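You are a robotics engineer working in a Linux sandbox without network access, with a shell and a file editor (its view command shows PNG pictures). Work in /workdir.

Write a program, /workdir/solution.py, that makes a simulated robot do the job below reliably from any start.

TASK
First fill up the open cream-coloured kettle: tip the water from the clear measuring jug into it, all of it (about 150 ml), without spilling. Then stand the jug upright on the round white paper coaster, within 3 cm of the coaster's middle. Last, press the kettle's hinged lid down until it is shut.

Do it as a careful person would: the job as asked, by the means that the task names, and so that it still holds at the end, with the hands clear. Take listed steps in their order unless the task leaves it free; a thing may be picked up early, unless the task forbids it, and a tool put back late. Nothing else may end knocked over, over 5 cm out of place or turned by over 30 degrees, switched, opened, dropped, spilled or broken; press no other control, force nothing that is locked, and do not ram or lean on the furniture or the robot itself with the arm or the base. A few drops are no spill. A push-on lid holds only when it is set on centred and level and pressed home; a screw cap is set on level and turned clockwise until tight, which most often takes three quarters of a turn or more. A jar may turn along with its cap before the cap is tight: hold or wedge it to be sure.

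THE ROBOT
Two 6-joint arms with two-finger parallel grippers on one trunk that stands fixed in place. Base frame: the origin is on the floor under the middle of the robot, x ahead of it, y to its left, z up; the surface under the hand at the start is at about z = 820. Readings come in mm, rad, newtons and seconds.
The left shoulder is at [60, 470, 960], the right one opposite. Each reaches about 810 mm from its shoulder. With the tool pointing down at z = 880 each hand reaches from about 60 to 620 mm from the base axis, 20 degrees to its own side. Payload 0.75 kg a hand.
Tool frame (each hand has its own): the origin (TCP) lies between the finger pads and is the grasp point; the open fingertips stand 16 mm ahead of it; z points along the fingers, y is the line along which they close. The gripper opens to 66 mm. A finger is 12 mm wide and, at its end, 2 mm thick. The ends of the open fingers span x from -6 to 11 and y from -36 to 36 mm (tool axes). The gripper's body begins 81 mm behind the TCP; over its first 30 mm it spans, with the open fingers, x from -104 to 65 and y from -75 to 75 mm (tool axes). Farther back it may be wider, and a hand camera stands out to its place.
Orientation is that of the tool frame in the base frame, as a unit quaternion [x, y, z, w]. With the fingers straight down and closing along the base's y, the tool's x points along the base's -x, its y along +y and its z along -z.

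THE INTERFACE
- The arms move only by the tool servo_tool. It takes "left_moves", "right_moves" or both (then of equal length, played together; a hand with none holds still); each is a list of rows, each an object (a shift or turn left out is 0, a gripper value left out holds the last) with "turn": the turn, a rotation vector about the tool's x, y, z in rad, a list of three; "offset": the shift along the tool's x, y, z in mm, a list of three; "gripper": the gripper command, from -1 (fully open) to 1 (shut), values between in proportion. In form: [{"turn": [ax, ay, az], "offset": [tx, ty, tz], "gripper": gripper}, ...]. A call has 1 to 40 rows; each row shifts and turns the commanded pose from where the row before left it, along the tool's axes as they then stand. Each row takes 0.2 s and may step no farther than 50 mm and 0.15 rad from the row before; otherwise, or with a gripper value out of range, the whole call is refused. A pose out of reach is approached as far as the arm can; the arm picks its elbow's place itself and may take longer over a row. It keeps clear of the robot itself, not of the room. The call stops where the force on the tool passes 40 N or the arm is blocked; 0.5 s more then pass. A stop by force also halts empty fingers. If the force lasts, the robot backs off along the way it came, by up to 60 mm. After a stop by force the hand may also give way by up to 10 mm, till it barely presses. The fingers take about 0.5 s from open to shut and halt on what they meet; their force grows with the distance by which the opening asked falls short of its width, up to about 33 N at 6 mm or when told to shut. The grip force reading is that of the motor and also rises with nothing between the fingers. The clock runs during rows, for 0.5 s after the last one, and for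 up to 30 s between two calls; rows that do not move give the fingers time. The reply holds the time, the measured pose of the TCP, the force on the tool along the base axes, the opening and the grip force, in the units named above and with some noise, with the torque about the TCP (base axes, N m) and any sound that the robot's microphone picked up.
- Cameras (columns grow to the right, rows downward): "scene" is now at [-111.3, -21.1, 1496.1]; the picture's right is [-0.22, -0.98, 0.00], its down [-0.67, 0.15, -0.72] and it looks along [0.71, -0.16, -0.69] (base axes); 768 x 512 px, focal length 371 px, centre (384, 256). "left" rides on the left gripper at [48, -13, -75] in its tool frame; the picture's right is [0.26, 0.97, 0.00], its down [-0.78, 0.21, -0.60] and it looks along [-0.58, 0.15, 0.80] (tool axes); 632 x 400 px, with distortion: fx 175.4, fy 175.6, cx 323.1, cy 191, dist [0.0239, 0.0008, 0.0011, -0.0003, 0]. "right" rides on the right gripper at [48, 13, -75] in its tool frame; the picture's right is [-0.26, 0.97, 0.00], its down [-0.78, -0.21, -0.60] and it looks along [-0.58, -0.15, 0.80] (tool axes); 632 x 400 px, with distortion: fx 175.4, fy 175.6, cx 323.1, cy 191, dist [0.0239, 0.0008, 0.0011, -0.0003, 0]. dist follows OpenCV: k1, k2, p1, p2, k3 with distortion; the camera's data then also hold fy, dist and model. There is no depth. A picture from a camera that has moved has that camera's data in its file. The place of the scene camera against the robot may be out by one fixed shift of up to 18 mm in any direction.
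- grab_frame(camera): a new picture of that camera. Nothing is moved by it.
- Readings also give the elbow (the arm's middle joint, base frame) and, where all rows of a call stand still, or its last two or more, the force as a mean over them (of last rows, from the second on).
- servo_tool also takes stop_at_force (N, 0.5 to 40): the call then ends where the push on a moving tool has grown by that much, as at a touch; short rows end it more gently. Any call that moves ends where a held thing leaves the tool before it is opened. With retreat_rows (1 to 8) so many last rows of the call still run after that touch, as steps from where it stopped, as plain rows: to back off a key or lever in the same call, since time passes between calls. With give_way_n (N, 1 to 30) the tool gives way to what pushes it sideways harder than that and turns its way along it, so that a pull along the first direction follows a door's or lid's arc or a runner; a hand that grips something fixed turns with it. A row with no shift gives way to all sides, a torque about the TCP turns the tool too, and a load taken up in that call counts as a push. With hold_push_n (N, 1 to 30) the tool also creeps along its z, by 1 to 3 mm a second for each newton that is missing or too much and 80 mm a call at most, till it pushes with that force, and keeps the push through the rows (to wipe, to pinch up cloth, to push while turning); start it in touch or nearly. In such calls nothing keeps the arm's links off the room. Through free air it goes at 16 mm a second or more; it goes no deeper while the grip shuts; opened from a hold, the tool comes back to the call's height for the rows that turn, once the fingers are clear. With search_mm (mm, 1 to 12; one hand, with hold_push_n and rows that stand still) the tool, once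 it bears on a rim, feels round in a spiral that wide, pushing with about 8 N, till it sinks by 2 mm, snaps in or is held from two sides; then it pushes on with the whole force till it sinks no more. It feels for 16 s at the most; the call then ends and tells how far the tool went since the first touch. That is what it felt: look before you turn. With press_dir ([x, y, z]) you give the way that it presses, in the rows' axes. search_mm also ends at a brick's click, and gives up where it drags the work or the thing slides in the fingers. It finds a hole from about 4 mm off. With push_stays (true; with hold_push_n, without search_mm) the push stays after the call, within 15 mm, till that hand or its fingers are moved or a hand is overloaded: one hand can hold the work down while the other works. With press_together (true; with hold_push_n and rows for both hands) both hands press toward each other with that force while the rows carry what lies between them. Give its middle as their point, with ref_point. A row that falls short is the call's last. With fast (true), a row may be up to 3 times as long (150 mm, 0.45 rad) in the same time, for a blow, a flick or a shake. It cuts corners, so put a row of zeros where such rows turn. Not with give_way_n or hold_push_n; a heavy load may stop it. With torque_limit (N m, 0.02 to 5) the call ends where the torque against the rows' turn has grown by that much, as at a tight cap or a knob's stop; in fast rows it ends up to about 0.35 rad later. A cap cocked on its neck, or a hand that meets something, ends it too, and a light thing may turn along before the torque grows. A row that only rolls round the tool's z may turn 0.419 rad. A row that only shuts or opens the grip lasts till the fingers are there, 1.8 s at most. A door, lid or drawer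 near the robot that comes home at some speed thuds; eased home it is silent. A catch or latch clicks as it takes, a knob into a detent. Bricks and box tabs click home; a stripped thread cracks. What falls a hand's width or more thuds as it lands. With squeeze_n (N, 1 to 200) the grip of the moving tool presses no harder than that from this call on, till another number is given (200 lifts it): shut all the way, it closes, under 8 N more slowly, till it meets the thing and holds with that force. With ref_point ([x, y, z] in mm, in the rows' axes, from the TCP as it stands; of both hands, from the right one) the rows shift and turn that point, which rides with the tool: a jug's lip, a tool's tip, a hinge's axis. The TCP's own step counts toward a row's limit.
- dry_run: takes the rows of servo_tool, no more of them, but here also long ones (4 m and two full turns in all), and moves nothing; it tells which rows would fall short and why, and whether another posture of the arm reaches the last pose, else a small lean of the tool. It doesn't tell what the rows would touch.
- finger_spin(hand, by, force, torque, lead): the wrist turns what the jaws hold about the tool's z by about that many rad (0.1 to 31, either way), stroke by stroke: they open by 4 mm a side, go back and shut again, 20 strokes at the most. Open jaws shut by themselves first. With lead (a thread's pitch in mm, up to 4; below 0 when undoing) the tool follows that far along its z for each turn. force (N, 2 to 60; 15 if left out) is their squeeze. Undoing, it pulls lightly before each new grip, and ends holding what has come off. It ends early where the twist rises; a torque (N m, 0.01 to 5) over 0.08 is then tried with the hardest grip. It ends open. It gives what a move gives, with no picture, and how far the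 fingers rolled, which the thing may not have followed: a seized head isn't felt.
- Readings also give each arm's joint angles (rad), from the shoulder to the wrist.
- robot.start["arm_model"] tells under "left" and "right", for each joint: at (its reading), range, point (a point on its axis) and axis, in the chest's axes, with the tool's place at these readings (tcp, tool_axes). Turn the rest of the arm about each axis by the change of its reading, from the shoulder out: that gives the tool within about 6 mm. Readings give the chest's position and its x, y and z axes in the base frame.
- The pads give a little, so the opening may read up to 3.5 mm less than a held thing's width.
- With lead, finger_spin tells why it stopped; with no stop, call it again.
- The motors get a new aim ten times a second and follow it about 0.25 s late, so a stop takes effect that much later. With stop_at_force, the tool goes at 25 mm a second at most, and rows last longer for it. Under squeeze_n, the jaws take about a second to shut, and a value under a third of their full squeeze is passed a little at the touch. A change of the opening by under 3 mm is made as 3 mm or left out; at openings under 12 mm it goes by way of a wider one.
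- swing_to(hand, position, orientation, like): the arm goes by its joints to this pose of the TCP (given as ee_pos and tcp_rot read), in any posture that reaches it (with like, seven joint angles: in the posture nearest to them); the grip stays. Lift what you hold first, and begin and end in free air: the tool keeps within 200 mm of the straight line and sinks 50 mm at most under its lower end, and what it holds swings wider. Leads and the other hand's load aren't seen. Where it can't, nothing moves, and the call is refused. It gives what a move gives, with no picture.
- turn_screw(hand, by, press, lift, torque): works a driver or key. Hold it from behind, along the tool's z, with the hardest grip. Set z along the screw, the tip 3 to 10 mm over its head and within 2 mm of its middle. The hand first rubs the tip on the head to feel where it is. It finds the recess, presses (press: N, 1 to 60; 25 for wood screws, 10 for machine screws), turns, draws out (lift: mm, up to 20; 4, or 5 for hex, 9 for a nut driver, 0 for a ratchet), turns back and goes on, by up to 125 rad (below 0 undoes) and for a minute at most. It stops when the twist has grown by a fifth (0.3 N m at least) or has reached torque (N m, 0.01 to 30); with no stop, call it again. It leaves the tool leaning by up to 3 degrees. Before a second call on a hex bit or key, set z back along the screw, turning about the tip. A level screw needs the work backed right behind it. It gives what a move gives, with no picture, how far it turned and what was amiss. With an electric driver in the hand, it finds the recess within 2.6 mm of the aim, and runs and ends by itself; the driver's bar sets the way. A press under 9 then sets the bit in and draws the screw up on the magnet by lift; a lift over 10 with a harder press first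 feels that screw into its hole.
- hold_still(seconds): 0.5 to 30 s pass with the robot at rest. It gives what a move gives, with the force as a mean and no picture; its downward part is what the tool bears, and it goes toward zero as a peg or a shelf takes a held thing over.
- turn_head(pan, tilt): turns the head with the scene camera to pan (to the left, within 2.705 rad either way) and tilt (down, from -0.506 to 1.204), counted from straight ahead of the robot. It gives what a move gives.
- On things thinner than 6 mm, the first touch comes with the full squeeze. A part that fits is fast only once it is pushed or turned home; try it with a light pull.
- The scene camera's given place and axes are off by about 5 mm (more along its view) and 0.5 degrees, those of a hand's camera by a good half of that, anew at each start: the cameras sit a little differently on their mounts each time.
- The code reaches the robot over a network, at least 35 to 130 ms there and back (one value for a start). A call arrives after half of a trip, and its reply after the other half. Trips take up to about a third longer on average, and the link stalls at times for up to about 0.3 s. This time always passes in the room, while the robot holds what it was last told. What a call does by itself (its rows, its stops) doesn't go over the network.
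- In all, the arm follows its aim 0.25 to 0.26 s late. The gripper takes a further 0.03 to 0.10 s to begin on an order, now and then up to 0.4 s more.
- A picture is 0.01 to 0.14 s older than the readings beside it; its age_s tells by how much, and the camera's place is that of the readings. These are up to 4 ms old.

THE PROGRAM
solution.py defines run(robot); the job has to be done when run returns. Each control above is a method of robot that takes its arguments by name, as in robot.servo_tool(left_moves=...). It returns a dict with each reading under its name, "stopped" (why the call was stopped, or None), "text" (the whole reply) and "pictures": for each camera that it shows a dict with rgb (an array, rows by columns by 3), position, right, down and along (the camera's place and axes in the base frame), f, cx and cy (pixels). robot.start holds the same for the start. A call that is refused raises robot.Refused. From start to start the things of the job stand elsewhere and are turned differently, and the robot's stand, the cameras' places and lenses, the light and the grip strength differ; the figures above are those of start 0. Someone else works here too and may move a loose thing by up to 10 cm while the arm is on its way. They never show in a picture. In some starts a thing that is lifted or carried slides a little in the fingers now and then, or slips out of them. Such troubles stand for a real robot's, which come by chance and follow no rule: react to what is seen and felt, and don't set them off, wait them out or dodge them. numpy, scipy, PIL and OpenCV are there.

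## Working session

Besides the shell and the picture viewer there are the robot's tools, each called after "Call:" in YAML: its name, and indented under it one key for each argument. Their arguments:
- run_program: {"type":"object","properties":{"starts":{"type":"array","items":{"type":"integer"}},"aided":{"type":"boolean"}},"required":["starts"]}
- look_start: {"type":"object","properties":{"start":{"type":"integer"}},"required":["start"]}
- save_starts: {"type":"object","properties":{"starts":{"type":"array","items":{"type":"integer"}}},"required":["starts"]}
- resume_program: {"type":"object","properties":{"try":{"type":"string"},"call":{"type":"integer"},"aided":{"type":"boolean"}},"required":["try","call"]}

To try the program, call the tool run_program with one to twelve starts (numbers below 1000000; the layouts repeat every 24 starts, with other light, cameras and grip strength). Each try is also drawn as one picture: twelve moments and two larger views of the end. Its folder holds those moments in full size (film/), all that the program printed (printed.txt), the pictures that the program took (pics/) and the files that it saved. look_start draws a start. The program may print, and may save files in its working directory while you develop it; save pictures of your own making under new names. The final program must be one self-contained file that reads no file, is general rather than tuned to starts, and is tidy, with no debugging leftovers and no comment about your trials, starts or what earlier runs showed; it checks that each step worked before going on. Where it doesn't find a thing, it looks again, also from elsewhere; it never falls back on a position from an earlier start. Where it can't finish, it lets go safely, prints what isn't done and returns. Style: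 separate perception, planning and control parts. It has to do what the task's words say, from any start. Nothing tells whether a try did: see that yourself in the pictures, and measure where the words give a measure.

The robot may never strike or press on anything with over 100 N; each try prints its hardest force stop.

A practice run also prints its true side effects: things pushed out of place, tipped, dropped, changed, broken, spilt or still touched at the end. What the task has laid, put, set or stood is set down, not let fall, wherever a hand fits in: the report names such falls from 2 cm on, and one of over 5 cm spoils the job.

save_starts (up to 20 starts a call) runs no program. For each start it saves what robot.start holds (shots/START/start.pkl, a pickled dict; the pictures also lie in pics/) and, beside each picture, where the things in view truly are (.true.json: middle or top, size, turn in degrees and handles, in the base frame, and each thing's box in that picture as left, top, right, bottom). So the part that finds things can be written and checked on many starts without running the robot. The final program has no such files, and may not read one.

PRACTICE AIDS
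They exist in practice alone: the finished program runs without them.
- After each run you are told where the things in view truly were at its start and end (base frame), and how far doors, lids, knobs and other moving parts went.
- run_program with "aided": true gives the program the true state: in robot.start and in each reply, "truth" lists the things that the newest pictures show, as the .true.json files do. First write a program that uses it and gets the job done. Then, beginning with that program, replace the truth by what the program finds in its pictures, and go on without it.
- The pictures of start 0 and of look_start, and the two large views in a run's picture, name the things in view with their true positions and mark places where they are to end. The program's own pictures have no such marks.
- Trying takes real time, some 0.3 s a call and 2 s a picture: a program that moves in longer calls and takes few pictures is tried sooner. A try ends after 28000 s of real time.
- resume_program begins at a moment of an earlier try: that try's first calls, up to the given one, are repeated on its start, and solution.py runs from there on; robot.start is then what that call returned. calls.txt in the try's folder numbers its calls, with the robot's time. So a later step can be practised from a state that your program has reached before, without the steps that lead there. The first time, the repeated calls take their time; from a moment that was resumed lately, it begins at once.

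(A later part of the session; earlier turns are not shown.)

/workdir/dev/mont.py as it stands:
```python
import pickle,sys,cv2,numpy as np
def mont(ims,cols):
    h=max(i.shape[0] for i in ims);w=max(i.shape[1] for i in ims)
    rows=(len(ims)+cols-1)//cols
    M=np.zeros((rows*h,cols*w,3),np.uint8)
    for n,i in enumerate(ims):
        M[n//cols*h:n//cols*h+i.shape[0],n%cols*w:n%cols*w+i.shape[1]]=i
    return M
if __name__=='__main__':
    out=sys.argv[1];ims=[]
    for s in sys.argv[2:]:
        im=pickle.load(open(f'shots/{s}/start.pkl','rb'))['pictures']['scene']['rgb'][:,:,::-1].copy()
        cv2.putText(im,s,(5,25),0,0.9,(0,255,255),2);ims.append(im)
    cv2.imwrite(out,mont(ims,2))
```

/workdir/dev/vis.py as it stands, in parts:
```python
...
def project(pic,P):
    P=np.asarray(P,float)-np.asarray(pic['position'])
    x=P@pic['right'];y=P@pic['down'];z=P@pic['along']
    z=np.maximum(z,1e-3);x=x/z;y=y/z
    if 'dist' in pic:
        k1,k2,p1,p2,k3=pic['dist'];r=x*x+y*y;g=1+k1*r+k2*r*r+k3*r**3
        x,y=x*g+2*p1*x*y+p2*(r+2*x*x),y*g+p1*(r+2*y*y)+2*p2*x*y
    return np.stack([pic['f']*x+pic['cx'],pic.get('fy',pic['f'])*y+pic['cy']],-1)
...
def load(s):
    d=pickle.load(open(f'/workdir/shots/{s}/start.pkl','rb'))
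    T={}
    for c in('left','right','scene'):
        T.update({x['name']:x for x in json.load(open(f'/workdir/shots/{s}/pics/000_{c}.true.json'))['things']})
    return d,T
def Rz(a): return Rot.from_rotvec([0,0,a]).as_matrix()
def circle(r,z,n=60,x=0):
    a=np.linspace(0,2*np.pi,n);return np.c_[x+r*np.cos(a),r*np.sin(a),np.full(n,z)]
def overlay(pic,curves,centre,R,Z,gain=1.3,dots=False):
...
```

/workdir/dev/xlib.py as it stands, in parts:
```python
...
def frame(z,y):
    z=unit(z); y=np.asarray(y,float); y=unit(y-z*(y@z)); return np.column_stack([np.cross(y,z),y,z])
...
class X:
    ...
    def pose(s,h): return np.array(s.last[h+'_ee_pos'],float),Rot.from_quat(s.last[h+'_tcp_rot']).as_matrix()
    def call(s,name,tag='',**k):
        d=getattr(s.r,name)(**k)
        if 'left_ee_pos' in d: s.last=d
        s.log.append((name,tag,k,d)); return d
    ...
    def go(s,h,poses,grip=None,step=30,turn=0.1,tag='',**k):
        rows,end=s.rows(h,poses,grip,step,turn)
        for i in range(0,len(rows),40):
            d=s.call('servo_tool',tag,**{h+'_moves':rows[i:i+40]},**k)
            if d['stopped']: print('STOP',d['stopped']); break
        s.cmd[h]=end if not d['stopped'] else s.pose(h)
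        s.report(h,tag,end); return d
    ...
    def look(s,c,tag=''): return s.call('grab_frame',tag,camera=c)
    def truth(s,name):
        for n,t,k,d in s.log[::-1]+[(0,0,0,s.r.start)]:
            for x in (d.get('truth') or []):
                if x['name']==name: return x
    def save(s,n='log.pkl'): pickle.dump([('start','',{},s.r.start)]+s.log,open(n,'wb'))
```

View /workdir/dev/m1.png

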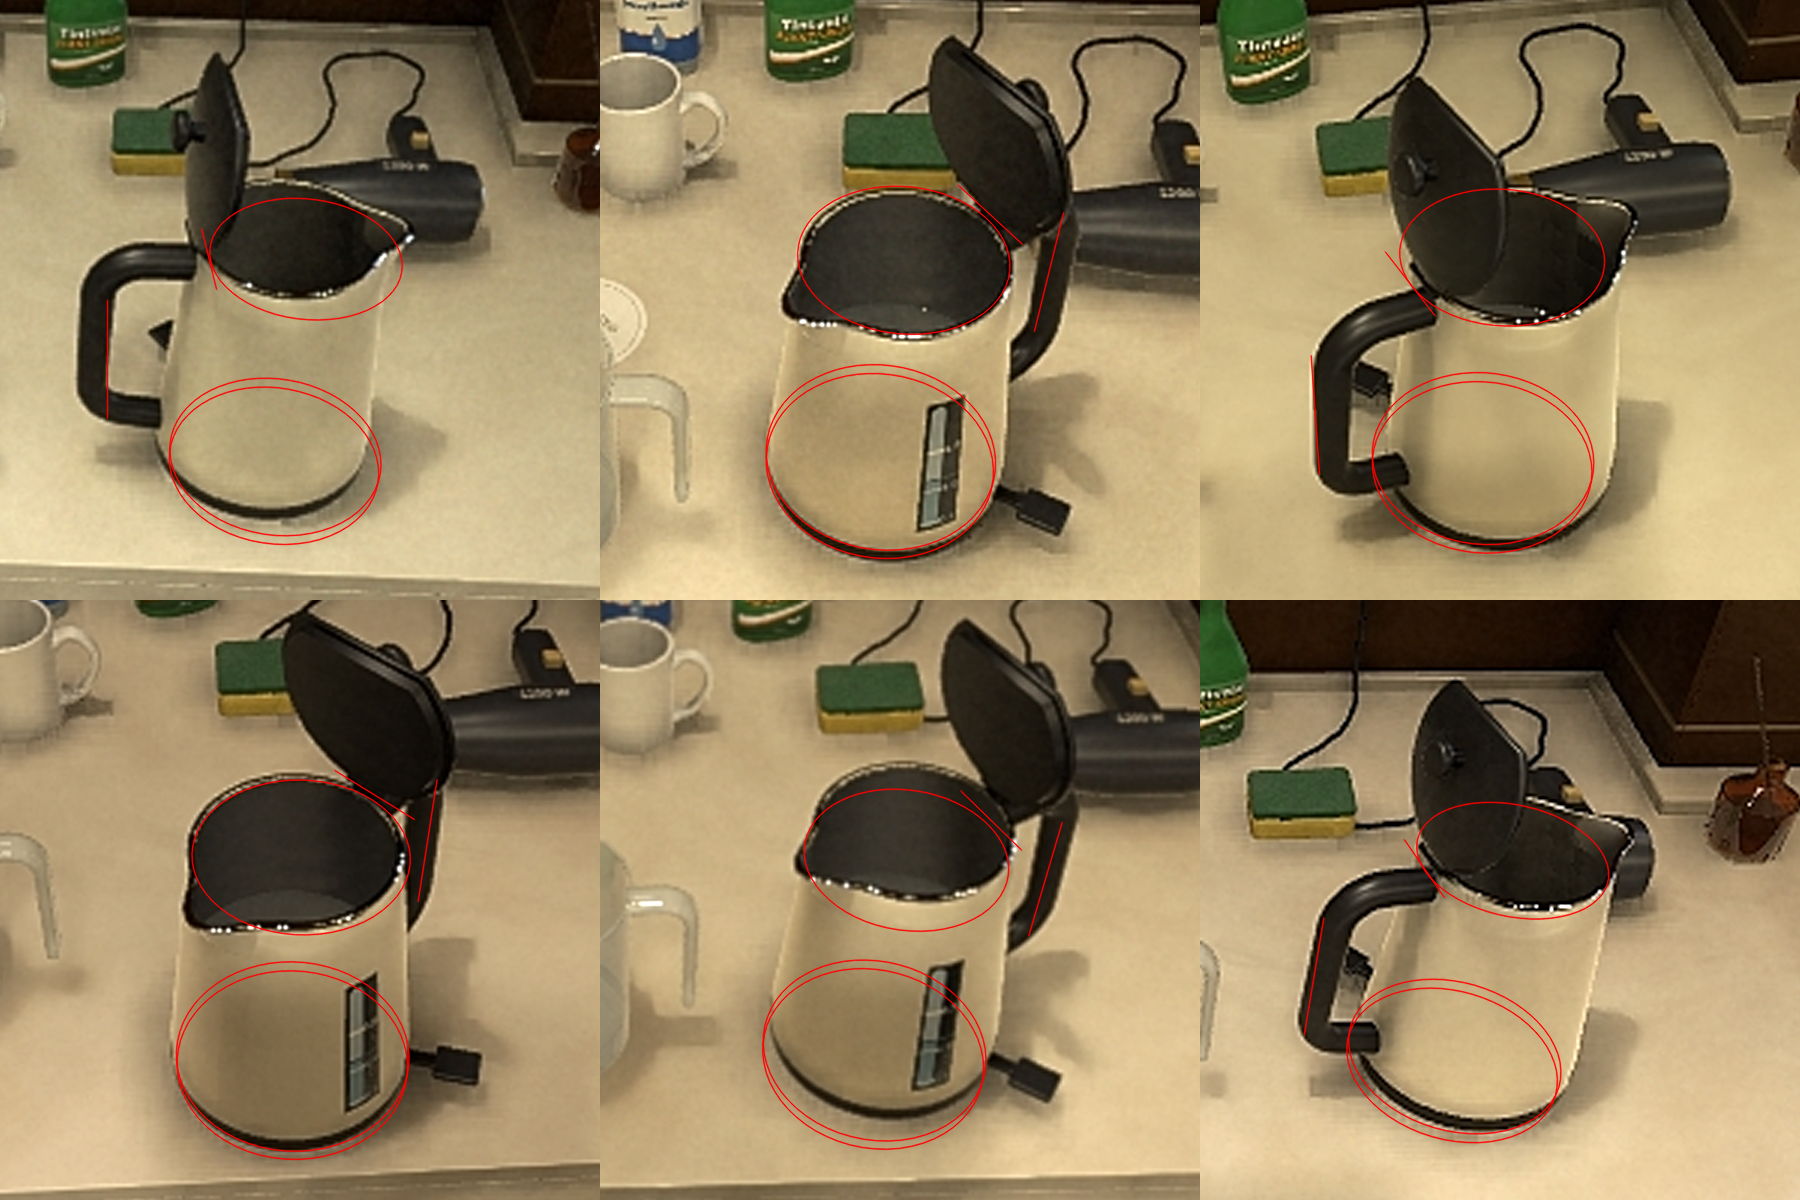

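```bash
cd /workdir/dev; cat > t2.py <<'E'
from vis import *
L=pickle.load(open('/workdir/runs/003_start0/log.pkl','rb'))
pics=[(c,p) for n,t,k,d in L[1:] if n=='grab_frame' for c,p in d['pictures'].items()]
def rim(n=80):
    a=np.linspace(-np.pi,np.pi,n);r=60+15*np.clip(1-np.abs(np.abs(a)-np.pi)/0.7,0,1)**1.5
    return np.c_[r*np.cos(a),r*np.sin(a),np.full(n,145)]
R=Rz(-np.pi/2);c=np.array([370,144+11.5,820])
h=np.array([[60,0,132],[80,0,132],[90,0,126],[92,0,115],[92,0,45]])
cur=[rim(),circle(48,0),h+[0,9,0],h-[0,9,0]]
k=np.array([475,-147,820])-Rz(np.radians(11))[:,0]*31.5
ims=[]
for cam,p in pics:
    if cam=='scene': continue
    ims.append(overlay(p,[x@R.T+c for x in cur]+[circle(78,0)+k,circle(60,196)+k,circle(48,0)+[661,212,820]],(316,150),150,2))
cv2.imwrite('/workdir/dev/m1.png',mont(ims,3))
E
python3 t2.py
```

```text
(no output)
```

View /workdir/dev/m1.png

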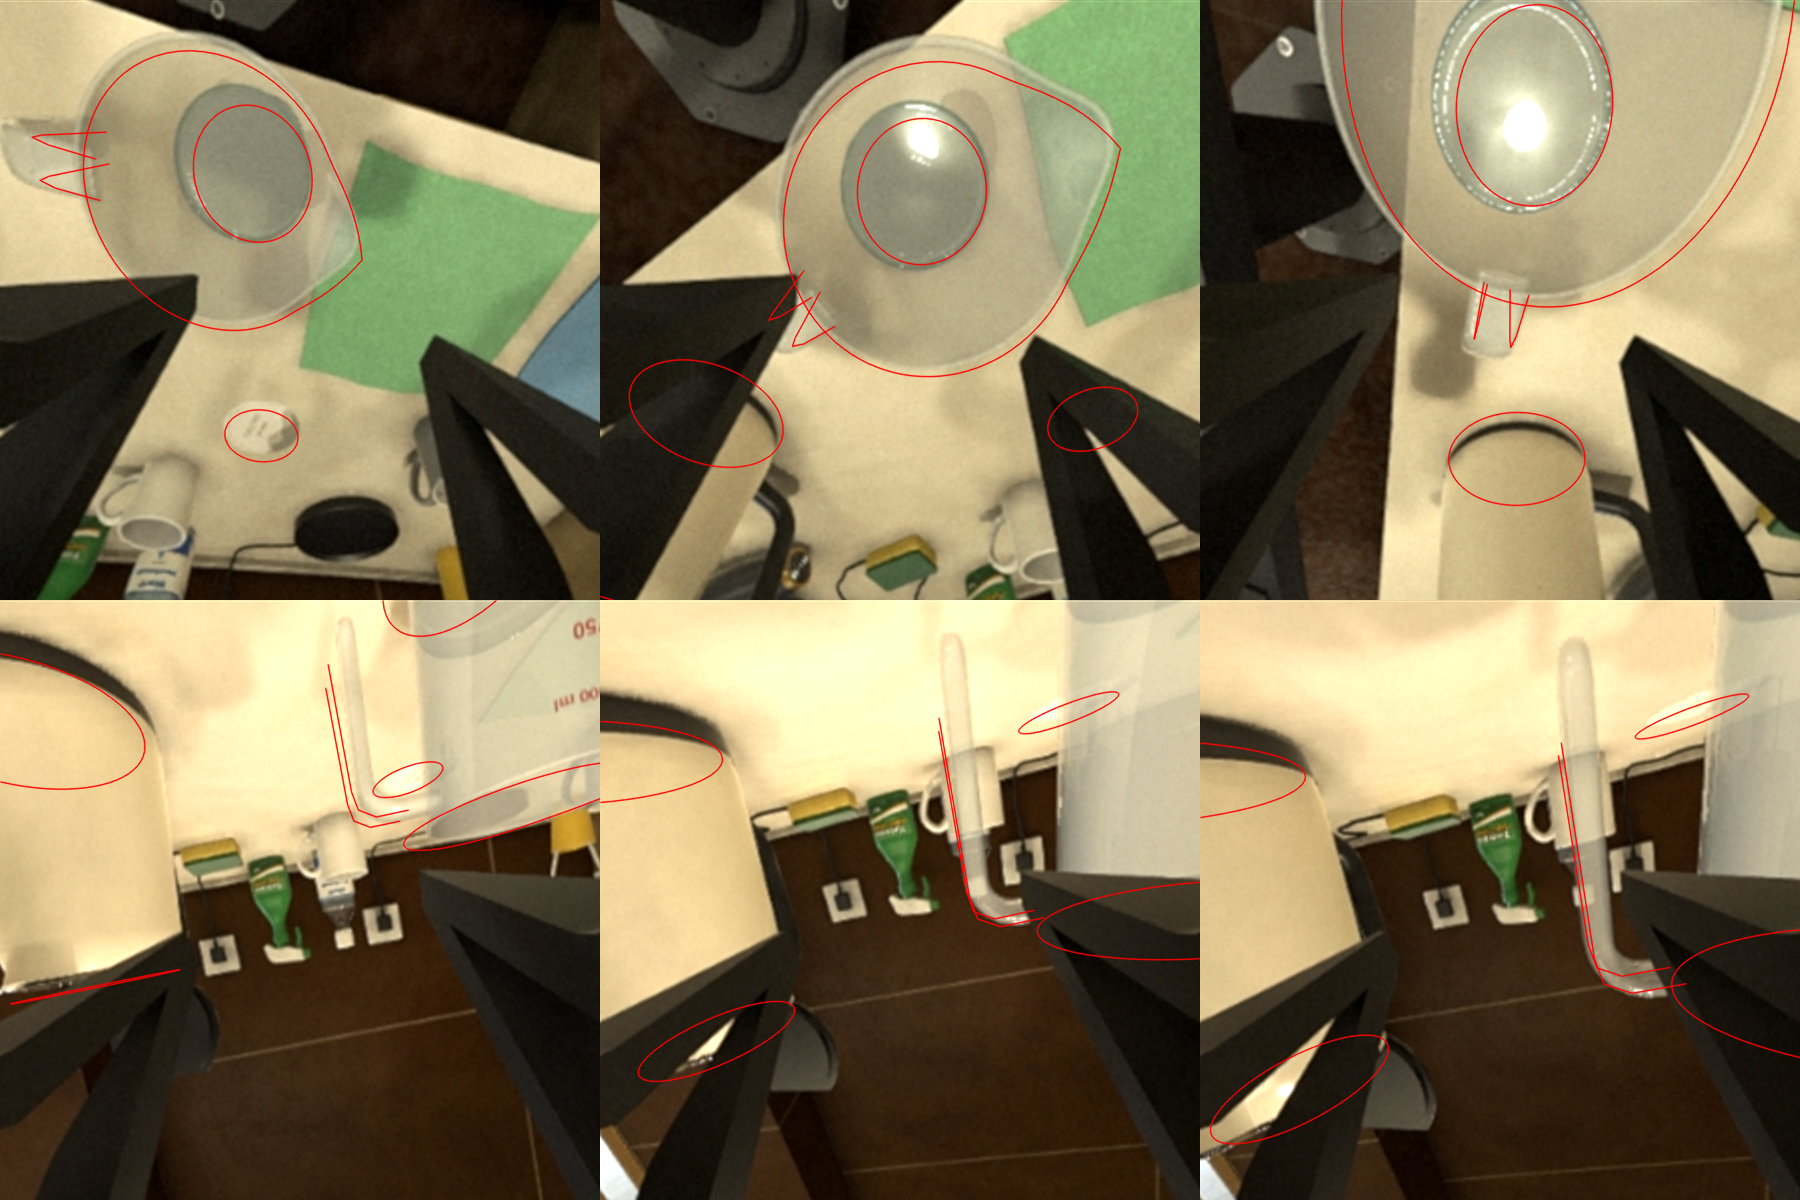

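```bash
cd /workdir; cat >> dev/xlib.py <<'E'
SH={'left':np.array([60,470,960.]),'right':np.array([60,-470,960.])}
L1,L2,L3,GA=305.8,300.,200.,0.196
def Rv(v): return Rot.from_rotvec(v).as_matrix()
def canon(h,q):
    g=-1 if h=='left' else 1; return np.array([g*q[0],q[1],q[3],g*q[4],q[5],g*q[6]])
def fk(h,q):
    w,s,e,r,p,t=q; Z=Rv([0,0,w])
    W=SH[h]+Z@np.array([L1*np.sin(s+GA)+L2*np.sin(s+e),0,L1*np.cos(s+GA)+L2*np.cos(s+e)])
    M=Z@Rv([0,s+e-np.pi/2,0])@Rv([r,0,0])@Rv([0,p,0])@Rv([t,0,0])
    R=np.column_stack([-M[:,2],M[:,1],M[:,0]]); return W+L3*R[:,2],R
def ik(h,P,R):
    v=P-L3*R[:,2]-SH[h]; w=np.arctan2(v[1],v[0]); rho=np.hypot(*v[:2])
    c=(v@v-L1*L1-L2*L2)/(2*L1*L2)
    if c>1: raise ValueError('reach %s'%np.linalg.norm(v))
    b=np.arccos(c); t1=np.arctan2(rho,v[2])-np.arctan2(L2*np.sin(b),L1+L2*c)
    M=(Rv([0,0,w])@Rv([0,t1+b-np.pi/2,0])).T@np.column_stack([R[:,2],R[:,1],-R[:,0]])
    p=np.arccos(M[0,0]); r=np.arctan2(M[1,0],-M[2,0]); t=np.arctan2(M[0,1],M[0,2])
    return np.array([w,t1-GA,b+GA,r,p,t])
def jpath(h,a,b,n=12):
    qa,qb=ik(h,*a),ik(h,*b); return [fk(h,qa+(qb-qa)*k/n) for k in range(1,n+1)]
def jugpose(pos,phi,tilt=0):
    return np.asarray(pos,float),Rv([0,0,np.radians(phi)])@Rv([0,np.radians(tilt),0])
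def gripj(alpha,z=115,r=93,deep=4):
    a=np.radians(alpha); R=frame([0,-np.cos(a),-np.sin(a)],[1,0,0]); return np.array([-r,0,z])+deep*R[:,2],R
def mul(a,b): return a[0]+a[1]@b[0],a[1]@b[1]
def inv(a): return -a[1].T@a[0],a[1].T
LIP=np.array([75,0,145.])
def pourpose(lip,phi,tilt):
    R=jugpose([0,0,0],phi,tilt)[1]; return np.asarray(lip)-R@LIP,R
def ang(d): return np.array([np.cos(np.radians(d)),np.sin(np.radians(d)),0])
def showjug(x,h,g):
    x.look('scene'); j=x.truth('measuring jug'); P,R=mul(x.pose(h),inv(g))
    print('   jug true',{k:v for k,v in j.items() if k not in('name','size')},'| by hand: centre',(P+R@[-11.5,0,72.5]).round(0),'handle',(P+R@[-91.5,0,80]).round(0),'tilt',np.degrees(np.arccos(R[2,2])).round(1))
E
cat > dev/e2.py <<'E'
def run(robot):
    x=X(robot); h='left'
    try:
        j=x.truth('measuring jug');k=x.truth('kettle')
        J=jugpose(np.r_[j['centre'][:2],820]+11.5*ang(90),90); g=gripj(20); G=mul(J,g)
        pre=(G[0]-70*G[1][:,2],G[1]); hi=(pre[0]+[0,0,150],G[1])
        print(ik(h,*G),ik(h,*hi))
        x.go(h,jpath(h,x.cmd[h],hi),tag='hi',step=45,turn=0.14)
        x.go(h,[pre],grip=-0.1,tag='pre'); x.look(h); x.look('scene')
        e=x.pose(h)[0]-pre[0]
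        x.go(h,[(G[0]-e,G[1])],step=12,tag='at'); x.look(h); showjug(x,h,g)
        x.go(h,[x.cmd[h]]*5,grip=1,tag='shut'); x.look(h); showjug(x,h,g)
        d=x.go(h,[(G[0]+[0,0,40],G[1])],step=8,tag='lift'); x.look(h); showjug(x,h,g)
        x.go(h,[(G[0]+[0,0,230],G[1])],step=15,tag='lift'); x.look(h); showjug(x,h,g)
        m=np.r_[k['centre'][:2],1016]-31.5*ang(k['yaw']); phi=k['yaw']+30
        lip=m+[0,0,40]-20*ang(k['yaw'])
        P0=mul(pourpose(lip+[0,0,160]-20*ang(phi),phi,0),g)
        x.go(h,[P0],step=15,turn=0.05,tag='over'); showjug(x,h,g)
        for a,b in((0,30),(30,50),(50,60),(60,70),(70,80),(80,90),(90,105)):
            ps=[mul(pourpose(lip+[0,0,160*max(0,1-t/60)**1.0],phi,t),g) for t in np.linspace(a,b,9)[1:]]
            d=x.go(h,ps,step=15,turn=0.07,tag=f'tilt{b}'); showjug(x,h,g); x.look(h)
            print([l for l in d['text'].split('\n') if not l.startswith(('left_','right_','chest','head','clock'))])
        x.call('hold_still',seconds=2)
        ps=[mul(pourpose(lip+[0,0,160*max(0,1-t/60)**1.0],phi,t),g) for t in np.linspace(105,0,22)[1:]]
        x.go(h,ps,step=25,turn=0.1,tag='back'); showjug(x,h,g); x.look(h)
    finally:
        x.save()
E
cat dev/xlib.py dev/e2.py > solution.py
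```

```text
(no output)
```

Call:
run_program:
  starts: [2]
  aided: true

```text
start 2: the program ran to its end; ended at 41 s after 43 calls; force stops 0; side effects: spilled 6 ml or g; jug is still touched; something was spilt; picture: runs/004_start2/film.png
truly, at the start (base frame, mm): measuring jug middle [270.0, 165.0, 892.0], turned -90.0 degrees; kettle middle [377.0, -82.0, 918.0], turned 19.0 degrees; right coaster top [479.0, 226.0, 820.0], turned 112.0 degrees; kettle lid middle [397.0, -74.0, 1076.0], turned to 81.8 degrees (shut 0.0, open 82.0); cleaning cloth middle [347.0, 398.0, 823.0], its own corners [[237.0, 513.0, 823.0], [231.0, 295.0, 823.0], [451.0, 288.0, 823.0], [457.0, 506.0, 823.0]], 100% lying open; mug middle [530.0, 490.0, 867.0], turned -20.0 degrees; mirror cloth middle [347.0, 658.0, 823.0], its own corners [[237.0, 773.0, 823.0], [230.0, 556.0, 823.0], [450.0, 548.0, 823.0], [457.0, 765.0, 823.0]], 100% lying open; spent reed middle [650.0, -452.0, 917.0], turned -90.0 degrees
truly, at the end (base frame, mm): measuring jug middle [261.0, -119.0, 1048.0], turned -123.0 degrees; kettle middle [403.0, -56.0, 918.0], turned -7.0 degrees; right coaster top [479.0, 226.0, 820.0], turned 112.0 degrees; kettle lid middle [424.0, -58.0, 1076.0], turned to 81.9 degrees (shut 0.0, open 82.0); kettle switch middle [415.0, -154.0, 842.0], turned to 0.0 degrees (shut 0.0, open 14.0); spent reed middle [650.0, -452.0, 917.0], turned -90.0 degrees
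truly, parts that move: kettle lid turns from 0 (shut) to 82 (open) degrees: 81.8 at the start, 81.8 to 82 on the way, 81.9 at the end; kettle switch turns from 0 (shut) to 14 (open) degrees: 0 at the start, 0 to 0 on the way, 0 at the end
z of: [5.585, -0.524]"]
tilt70 left t 29.0 p [ 273.5  -78.  1195.2] err [-0.6 88.8 -7.9] [ 1.7 -3.5  9.8] F [1.1, -14.1, 10.3] w 15.8 30.3 q [ 1.36  0.16  0.    1.51 -1.53  0.49  2.76] []
   jug true {'centre': [298.0, -60.0, 1110.0], 'yaw': -122.0, 'tilt': 39, 'foot_top_z': [996.0, 1224.0], 'handles': [[268.0, -110.0, 1166.0]]} | by hand: centre [ 270.  -82. 1104.] handle [ 255. -102. 1180.] tilt 66.6
["left joints allow a turn about the tool's z of: [5.76, -0.175]"]
tilt80 left t 31.5 p [ 292.8  -56.4 1197.9] err [  1.1  90.2 -18.1] [ 3.  -2.  10.3] F [2.9, -10.0, 2.3] w 12.7 30.2 q [ 1.3   0.1   0.    1.59 -1.65  0.42  3.04] []
   jug true {'centre': [296.0, -61.0, 1105.0], 'yaw': -106.0, 'tilt': 58, 'foot_top_z': [988.0, 1223.0], 'handles': [[287.0, -97.0, 1177.0]]} | by hand: centre [ 279.  -72. 1109.] handle [ 273.  -82. 1189.] tilt 76.4
["left joints allow a turn about the tool's z of: [6.109, 0.0]"]
tilt90 left t 32.4 p [ 293.   -55.9 1197.9] err [-17.6  69.  -26.1] [11.1 -7.7 10.4] F [2.1, -8.9, 0.4] w 12.7 29.6 q [ 1.3   0.1   0.    1.59 -1.64  0.42  3.04] []
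   jug true {'centre': [296.0, -60.0, 1105.0], 'yaw': -106.0, 'tilt': 58, 'foot_top_z': [988.0, 1223.0], 'handles': [[287.0, -96.0, 1177.0]]} | by hand: centre [ 279.  -72. 1109.] handle [ 273.  -82. 1189.] tilt 76.5
['left hand out of reach, approached as far as the arm can: row 1 (row 1: joint 6 at its end (1 is at the shoulder); short by 4.0 mm and 0.035 rad)', "left joints allow a turn about the tool's z of: [6.109, 0.0]"]
tilt105 left t 33.6 p [ 294.8  -53.5 1198. ] err [-45.   37.8 -28.4] [ 23.  -15.    9.9] F [2.5, -13.2, 3.2] w 12.6 29.9 q [ 1.29  0.1   0.    1.59 -1.6   0.41  3.02] []
   jug true {'centre': [297.0, -59.0, 1105.0], 'yaw': -105.0, 'tilt': 59, 'foot_top_z': [987.0, 1222.0], 'handles': [[289.0, -95.0, 1177.0]]} | by hand: centre [ 278.  -70. 1110.] handle [ 275.  -80. 1189.] tilt 77.6
['left hand out of reach, approached as far as the arm can: row 2 (row 2: joint 6 at its end (1 is at the shoulder); short by 6.0 mm and 0.035 rad)', "left joints allow a turn about the tool's z of: [6.109, 0.0]"]
back left t 41.1 p [ 203.  -181.3 1087.5] err [-17.9  46.7 -97.1] [15.5 -8.7  8.8] F [-0.6, 6.2, -1.3] w 11.1 29.7 q [ 1.61  1.02  0.    0.23 -1.08  1.34  0.79] []
   jug true {'centre': [261.0, -119.0, 1048.0], 'yaw': -123.0, 'tilt': 6, 'foot_top_z': [966.0, 1130.0], 'handles': [[217.0, -186.0, 1050.0]]} | by hand: centre [ 247. -102. 1073.] handle [ 205. -169. 1056.] tilt 17.7
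```

```bash
cd /workdir; head -32 runs/004_start2/printed.txt | cut -c1-260
```

```text
[-1.50409015  0.40588687  1.94042567  1.36025691  1.28265619 -2.30389124] [-1.67381516  0.12943897  1.68981007  1.20756423  1.58035982 -1.83918587]
hi left t 4.2 p [ 208.7   85.  1108. ] err [0.7 1.5 0.4] [0.3 0.1 0.4] F [-0.5, 0.8, 5.2] w 65.9 0.1 q [ 1.67  0.13  0.    1.69 -1.2   1.59  1.83] []
pre left t 6.0 p [207.8  85.2 958.5] err [-0.2  1.7  0.9] [-0.2 -0.6  0. ] F [-0.9, -2.9, 5.5] w 36.0 0.1 q [ 1.68  0.35  0.    1.93 -1.24  1.43  2.28] []
at left t 7.9 p [273.4  83.3 933.6] err [-0.5  1.5  0.9] [ 0.4 -0.3  0.2] F [-2.4, 4.2, 4.4] w 36.0 0.1 q [ 1.5   0.41  0.    1.94 -1.36  1.29  2.3 ] []
   jug true {'centre': [272.0, 164.0, 892.0], 'yaw': -88.0, 'tilt': 0, 'foot_top_z': [820.0, 965.0], 'handles': [[274.0, 84.0, 900.0]]} | by hand: centre [270. 165. 893.] handle [270.  85. 900.] tilt 0.5
shut left t 9.8 p [274.5  82.6 933. ] err [0.6 0.8 0.3] [ 0.2 -0.5 -0. ] F [-2.7, -2.7, 3.9] w 9.4 29.9 q [ 1.5   0.41  0.    1.94 -1.37  1.28  2.31] []
   jug true {'centre': [271.0, 162.0, 893.0], 'yaw': -87.0, 'tilt': 0, 'foot_top_z': [820.0, 965.0], 'handles': [[276.0, 82.0, 900.0]]} | by hand: centre [271. 164. 892.] handle [271.  84. 899.] tilt 0.5
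lift left t 11.8 p [274.2  86.5 955.3] err [  0.4   3.  -18.3] [ 2.5  0.  -0.2] F [1.1, 0.0, -9.5] w 14.8 0.1 q [ 1.5   0.35  0.    1.93 -1.34  1.3   2.2 ] []
   jug true {'centre': [274.0, 166.0, 915.0], 'yaw': -85.0, 'tilt': 1, 'foot_top_z': [841.0, 989.0], 'handles': [[281.0, 86.0, 921.0]]} | by hand: centre [271. 170. 918.] handle [270.  89. 922.] tilt 2.5
lift left t 15.1 p [ 272.2   75.5 1140.3] err [ -1.6  -8.  -23.3] [ 2.   0.2 -0. ] F [1.5, -1.8, -12.3] w 9.7 29.7 q [ 1.51  0.14  0.    1.57 -1.23  1.48  1.64] []
   jug true {'centre': [281.0, 154.0, 1094.0], 'yaw': -87.0, 'tilt': 1, 'foot_top_z': [1020.0, 1169.0], 'handles': [[285.0, 74.0, 1103.0]]} | by hand: centre [ 268.  158. 1102.] handle [ 268.   78. 1107.] tilt 2.0
over left t 19.5 p [ 221.9 -164.3 1166.3] err [ 14.1  78.8 -18.3] [ 0.4  0.3 10.3] F [1.2, 9.2, -3.1] w 9.7 30.0 q [ 1.57  0.88  0.    0.24 -1.    1.29  0.93] []
   jug true {'centre': [269.0, -103.0, 1117.0], 'yaw': -118.0, 'tilt': 3, 'foot_top_z': [1040.0, 1193.0], 'handles': [[232.0, -174.0, 1127.0]]} | by hand: centre [ 260.  -92. 1125.] handle [ 219. -161. 1133.] tilt 0.5
tilt30 left t 22.0 p [ 236.8 -146.1 1163.2] err [ 11.4  76.8 -29.6] [ 4.  -2.5  9.6] F [-0.2, -26.6, 8.5] w 11.8 30.1 q [ 1.51  0.5   0.    0.96 -1.06  0.9   1.62] []
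   jug true {'centre': [276.0, -95.0, 1100.0], 'yaw': -117.0, 'tilt': 13, 'foot_top_z': [1009.0, 1191.0], 'handles': [[242.0, -163.0, 1125.0]]} | by hand: centre [ 262.  -96. 1091.] handle [ 227. -155. 1132.] tilt 25.3
["left joints allow a turn about the tool's z of: [4.712, -1.396]"]
tilt50 left t 24.3 p [ 249.2 -118.  1180.5] err [  4.7  82.9 -10.7] [ 2.4 -3.3  9.5] F [0.3, -16.5, 11.4] w 14.3 29.9 q [ 1.45  0.32  0.    1.26 -1.22  0.67  2.13] []
   jug true {'centre': [285.0, -81.0, 1106.0], 'yaw': -121.0, 'tilt': 24, 'foot_top_z': [1002.0, 1211.0], 'handles': [[249.0, -142.0, 1145.0]]} | by hand: centre [ 262.  -94. 1093.] handle [ 234. -136. 1156.] tilt 46.2
["left joints allow a turn about the tool's z of: [5.236, -0.873]"]
tilt60 left t 26.7 p [ 258.1  -97.1 1188.9] err [-0.1 88.   3.1] [ 1.  -3.9  9.3] F [0.3, -15.0, 15.2] w 15.3 29.4 q [ 1.41  0.22  0.    1.42 -1.41  0.56  2.48] []
   jug true {'centre': [290.0, -70.0, 1109.0], 'yaw': -123.0, 'tilt': 31, 'foot_top_z': [999.0, 1219.0], 'handles': [[256.0, -125.0, 1157.0]]} | by hand: centre [ 264.  -89. 1098.] handle [ 241. -119. 1169.] tilt 56.9
["left joints allow a turn about the tool's z of: [5.585, -0.524]"]
tilt70 left t 29.0 p [ 273.5  -78.  1195.2] err [-0.6 88.8 -7.9] [ 1.7 -3.5  9.8] F [1.1, -14.1, 10.3] w 15.8 30.3 q [ 1.36  0.16  0.    1.51 -1.53  0.49  2.76] []
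   jug true {'centre': [298.0, -60.0, 1110.0], 'yaw': -122.0, 'tilt': 39, 'foot_top_z': [996.0, 1224.0], 'handles': [[268.0, -110.0, 1166.0]]} | by hand: centre [ 270.  -82. 1104.] handle [ 255. -102. 1180.] tilt 66.6
["left joints allow a turn about the tool's z of: [5.76, -0.175]"]
tilt80 left t 31.5 p [ 292.8  -56.4 1197.9] err [  1.1  90.2 -18.1] [ 3.  -2.  10.3] F [2.9, -10.0, 2.3] w 12.7 30.2 q [ 1.3   0.1   0.    1.59 -1.65  0.42  3.04] []
   jug true {'centre': [296.0, -61.0, 1105.0], 'yaw': -106.0, 'tilt': 58, 'foot_top_z': [988.0, 1223.0], 'handles': [[287.0, -97.0, 1177.0]]} | by hand: centre [ 279.  -72. 1109.] handle [ 273.  -82. 1189.] tilt 76.4
["left joints allow a turn about the tool's z of: [6.109, 0.0]"]
tilt90 left t 32.4 p [ 293.   -55.9 1197.9] err [-17.6  69.  -26.1] [11.1 -7.7 10.4] F [2.1, -8.9, 0.4] w 12.7 29.6 q [ 1.3   0.1   0.    1.59 -1.64  0.42  3.04] []
   jug true {'centre': [296.0, -60.0, 1105.0], 'yaw': -106.0, 'tilt': 58, 'foot_top_z': [988.0, 1223.0], 'handles': [[287.0, -96.0, 1177.0]]} | by hand: centre [ 279.  -72. 1109.] handle [ 273.  -82. 1189.] tilt 76.5
['left hand out of reach, approached as far as the arm can: row 1 (row 1: joint 6 at its end (1 is at the shoulder); short by 4.0 mm and 0.035 rad)', "left joints allow a turn about the tool's z of: [6.109, 0.0]"]
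tilt105 left t 33.6 p [ 294.8  -53.5 1198. ] err [-45.   37.8 -28.4] [ 23.  -15.    9.9] F [2.5, -13.2, 3.2] w 12.6 29.9 q [ 1.29  0.1   0.    1.59 -1.6   0.41  3.02] []
```

View /workdir/runs/004_start2/film.png

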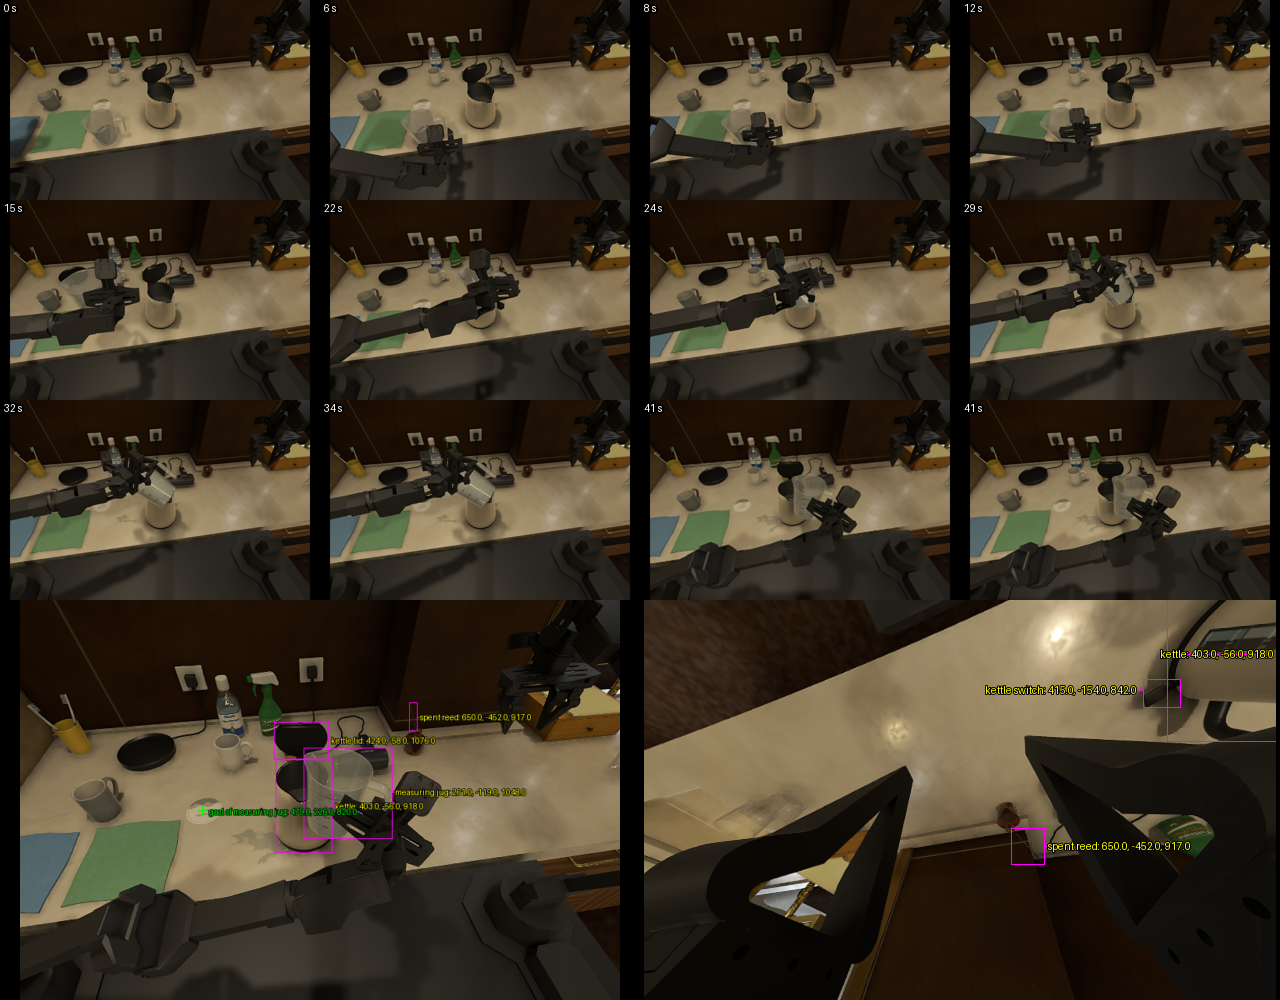

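```bash
cd /workdir/dev; cat > t3.py <<'E'
from vis import *
L=pickle.load(open('/workdir/runs/004_start2/log.pkl','rb'))
out=[];last=None
for n,t,k,d in L:
    if 'left_ee_pos' in d: last=d;tag=t
    if n=='grab_frame' and 'scene' in d['pictures']: out.append((tag,last,d['pictures']['scene']))
print([o[0] for o in out])
def box(x,y,z):
    return [np.array([[x[0],y[0],zz],[x[1],y[0],zz],[x[1],y[1],zz],[x[0],y[1],zz],[x[0],y[0],zz]]) for zz in z]
ims=[]
for i in (2,4,5,9,12,13):
    tag,d,p=out[i];P=np.array(d['left_ee_pos']);R=Rot.from_quat(d['left_tcp_rot']).as_matrix()
    cur=box((-104,65),(-75,75),(-81,))+[np.array([[0,0,16],[0,0,-200]])]
    cur=[c@R.T+P for c in cur]+[np.array([P-200*R[:,2],d['left_elbow'],[60,470,960]])]
    o=overlay(p,cur,project(p,P-90*R[:,2]),130,2,gain=2.0);ims.append(o)
cv2.imwrite('m1.png',mont(ims,3))
E
python3 t3.py
```

```text
['pre', 'at', 'shut', 'lift', 'lift', 'over', 'tilt30', 'tilt50', 'tilt60', 'tilt70', 'tilt80', 'tilt90', 'tilt105', 'back']
```

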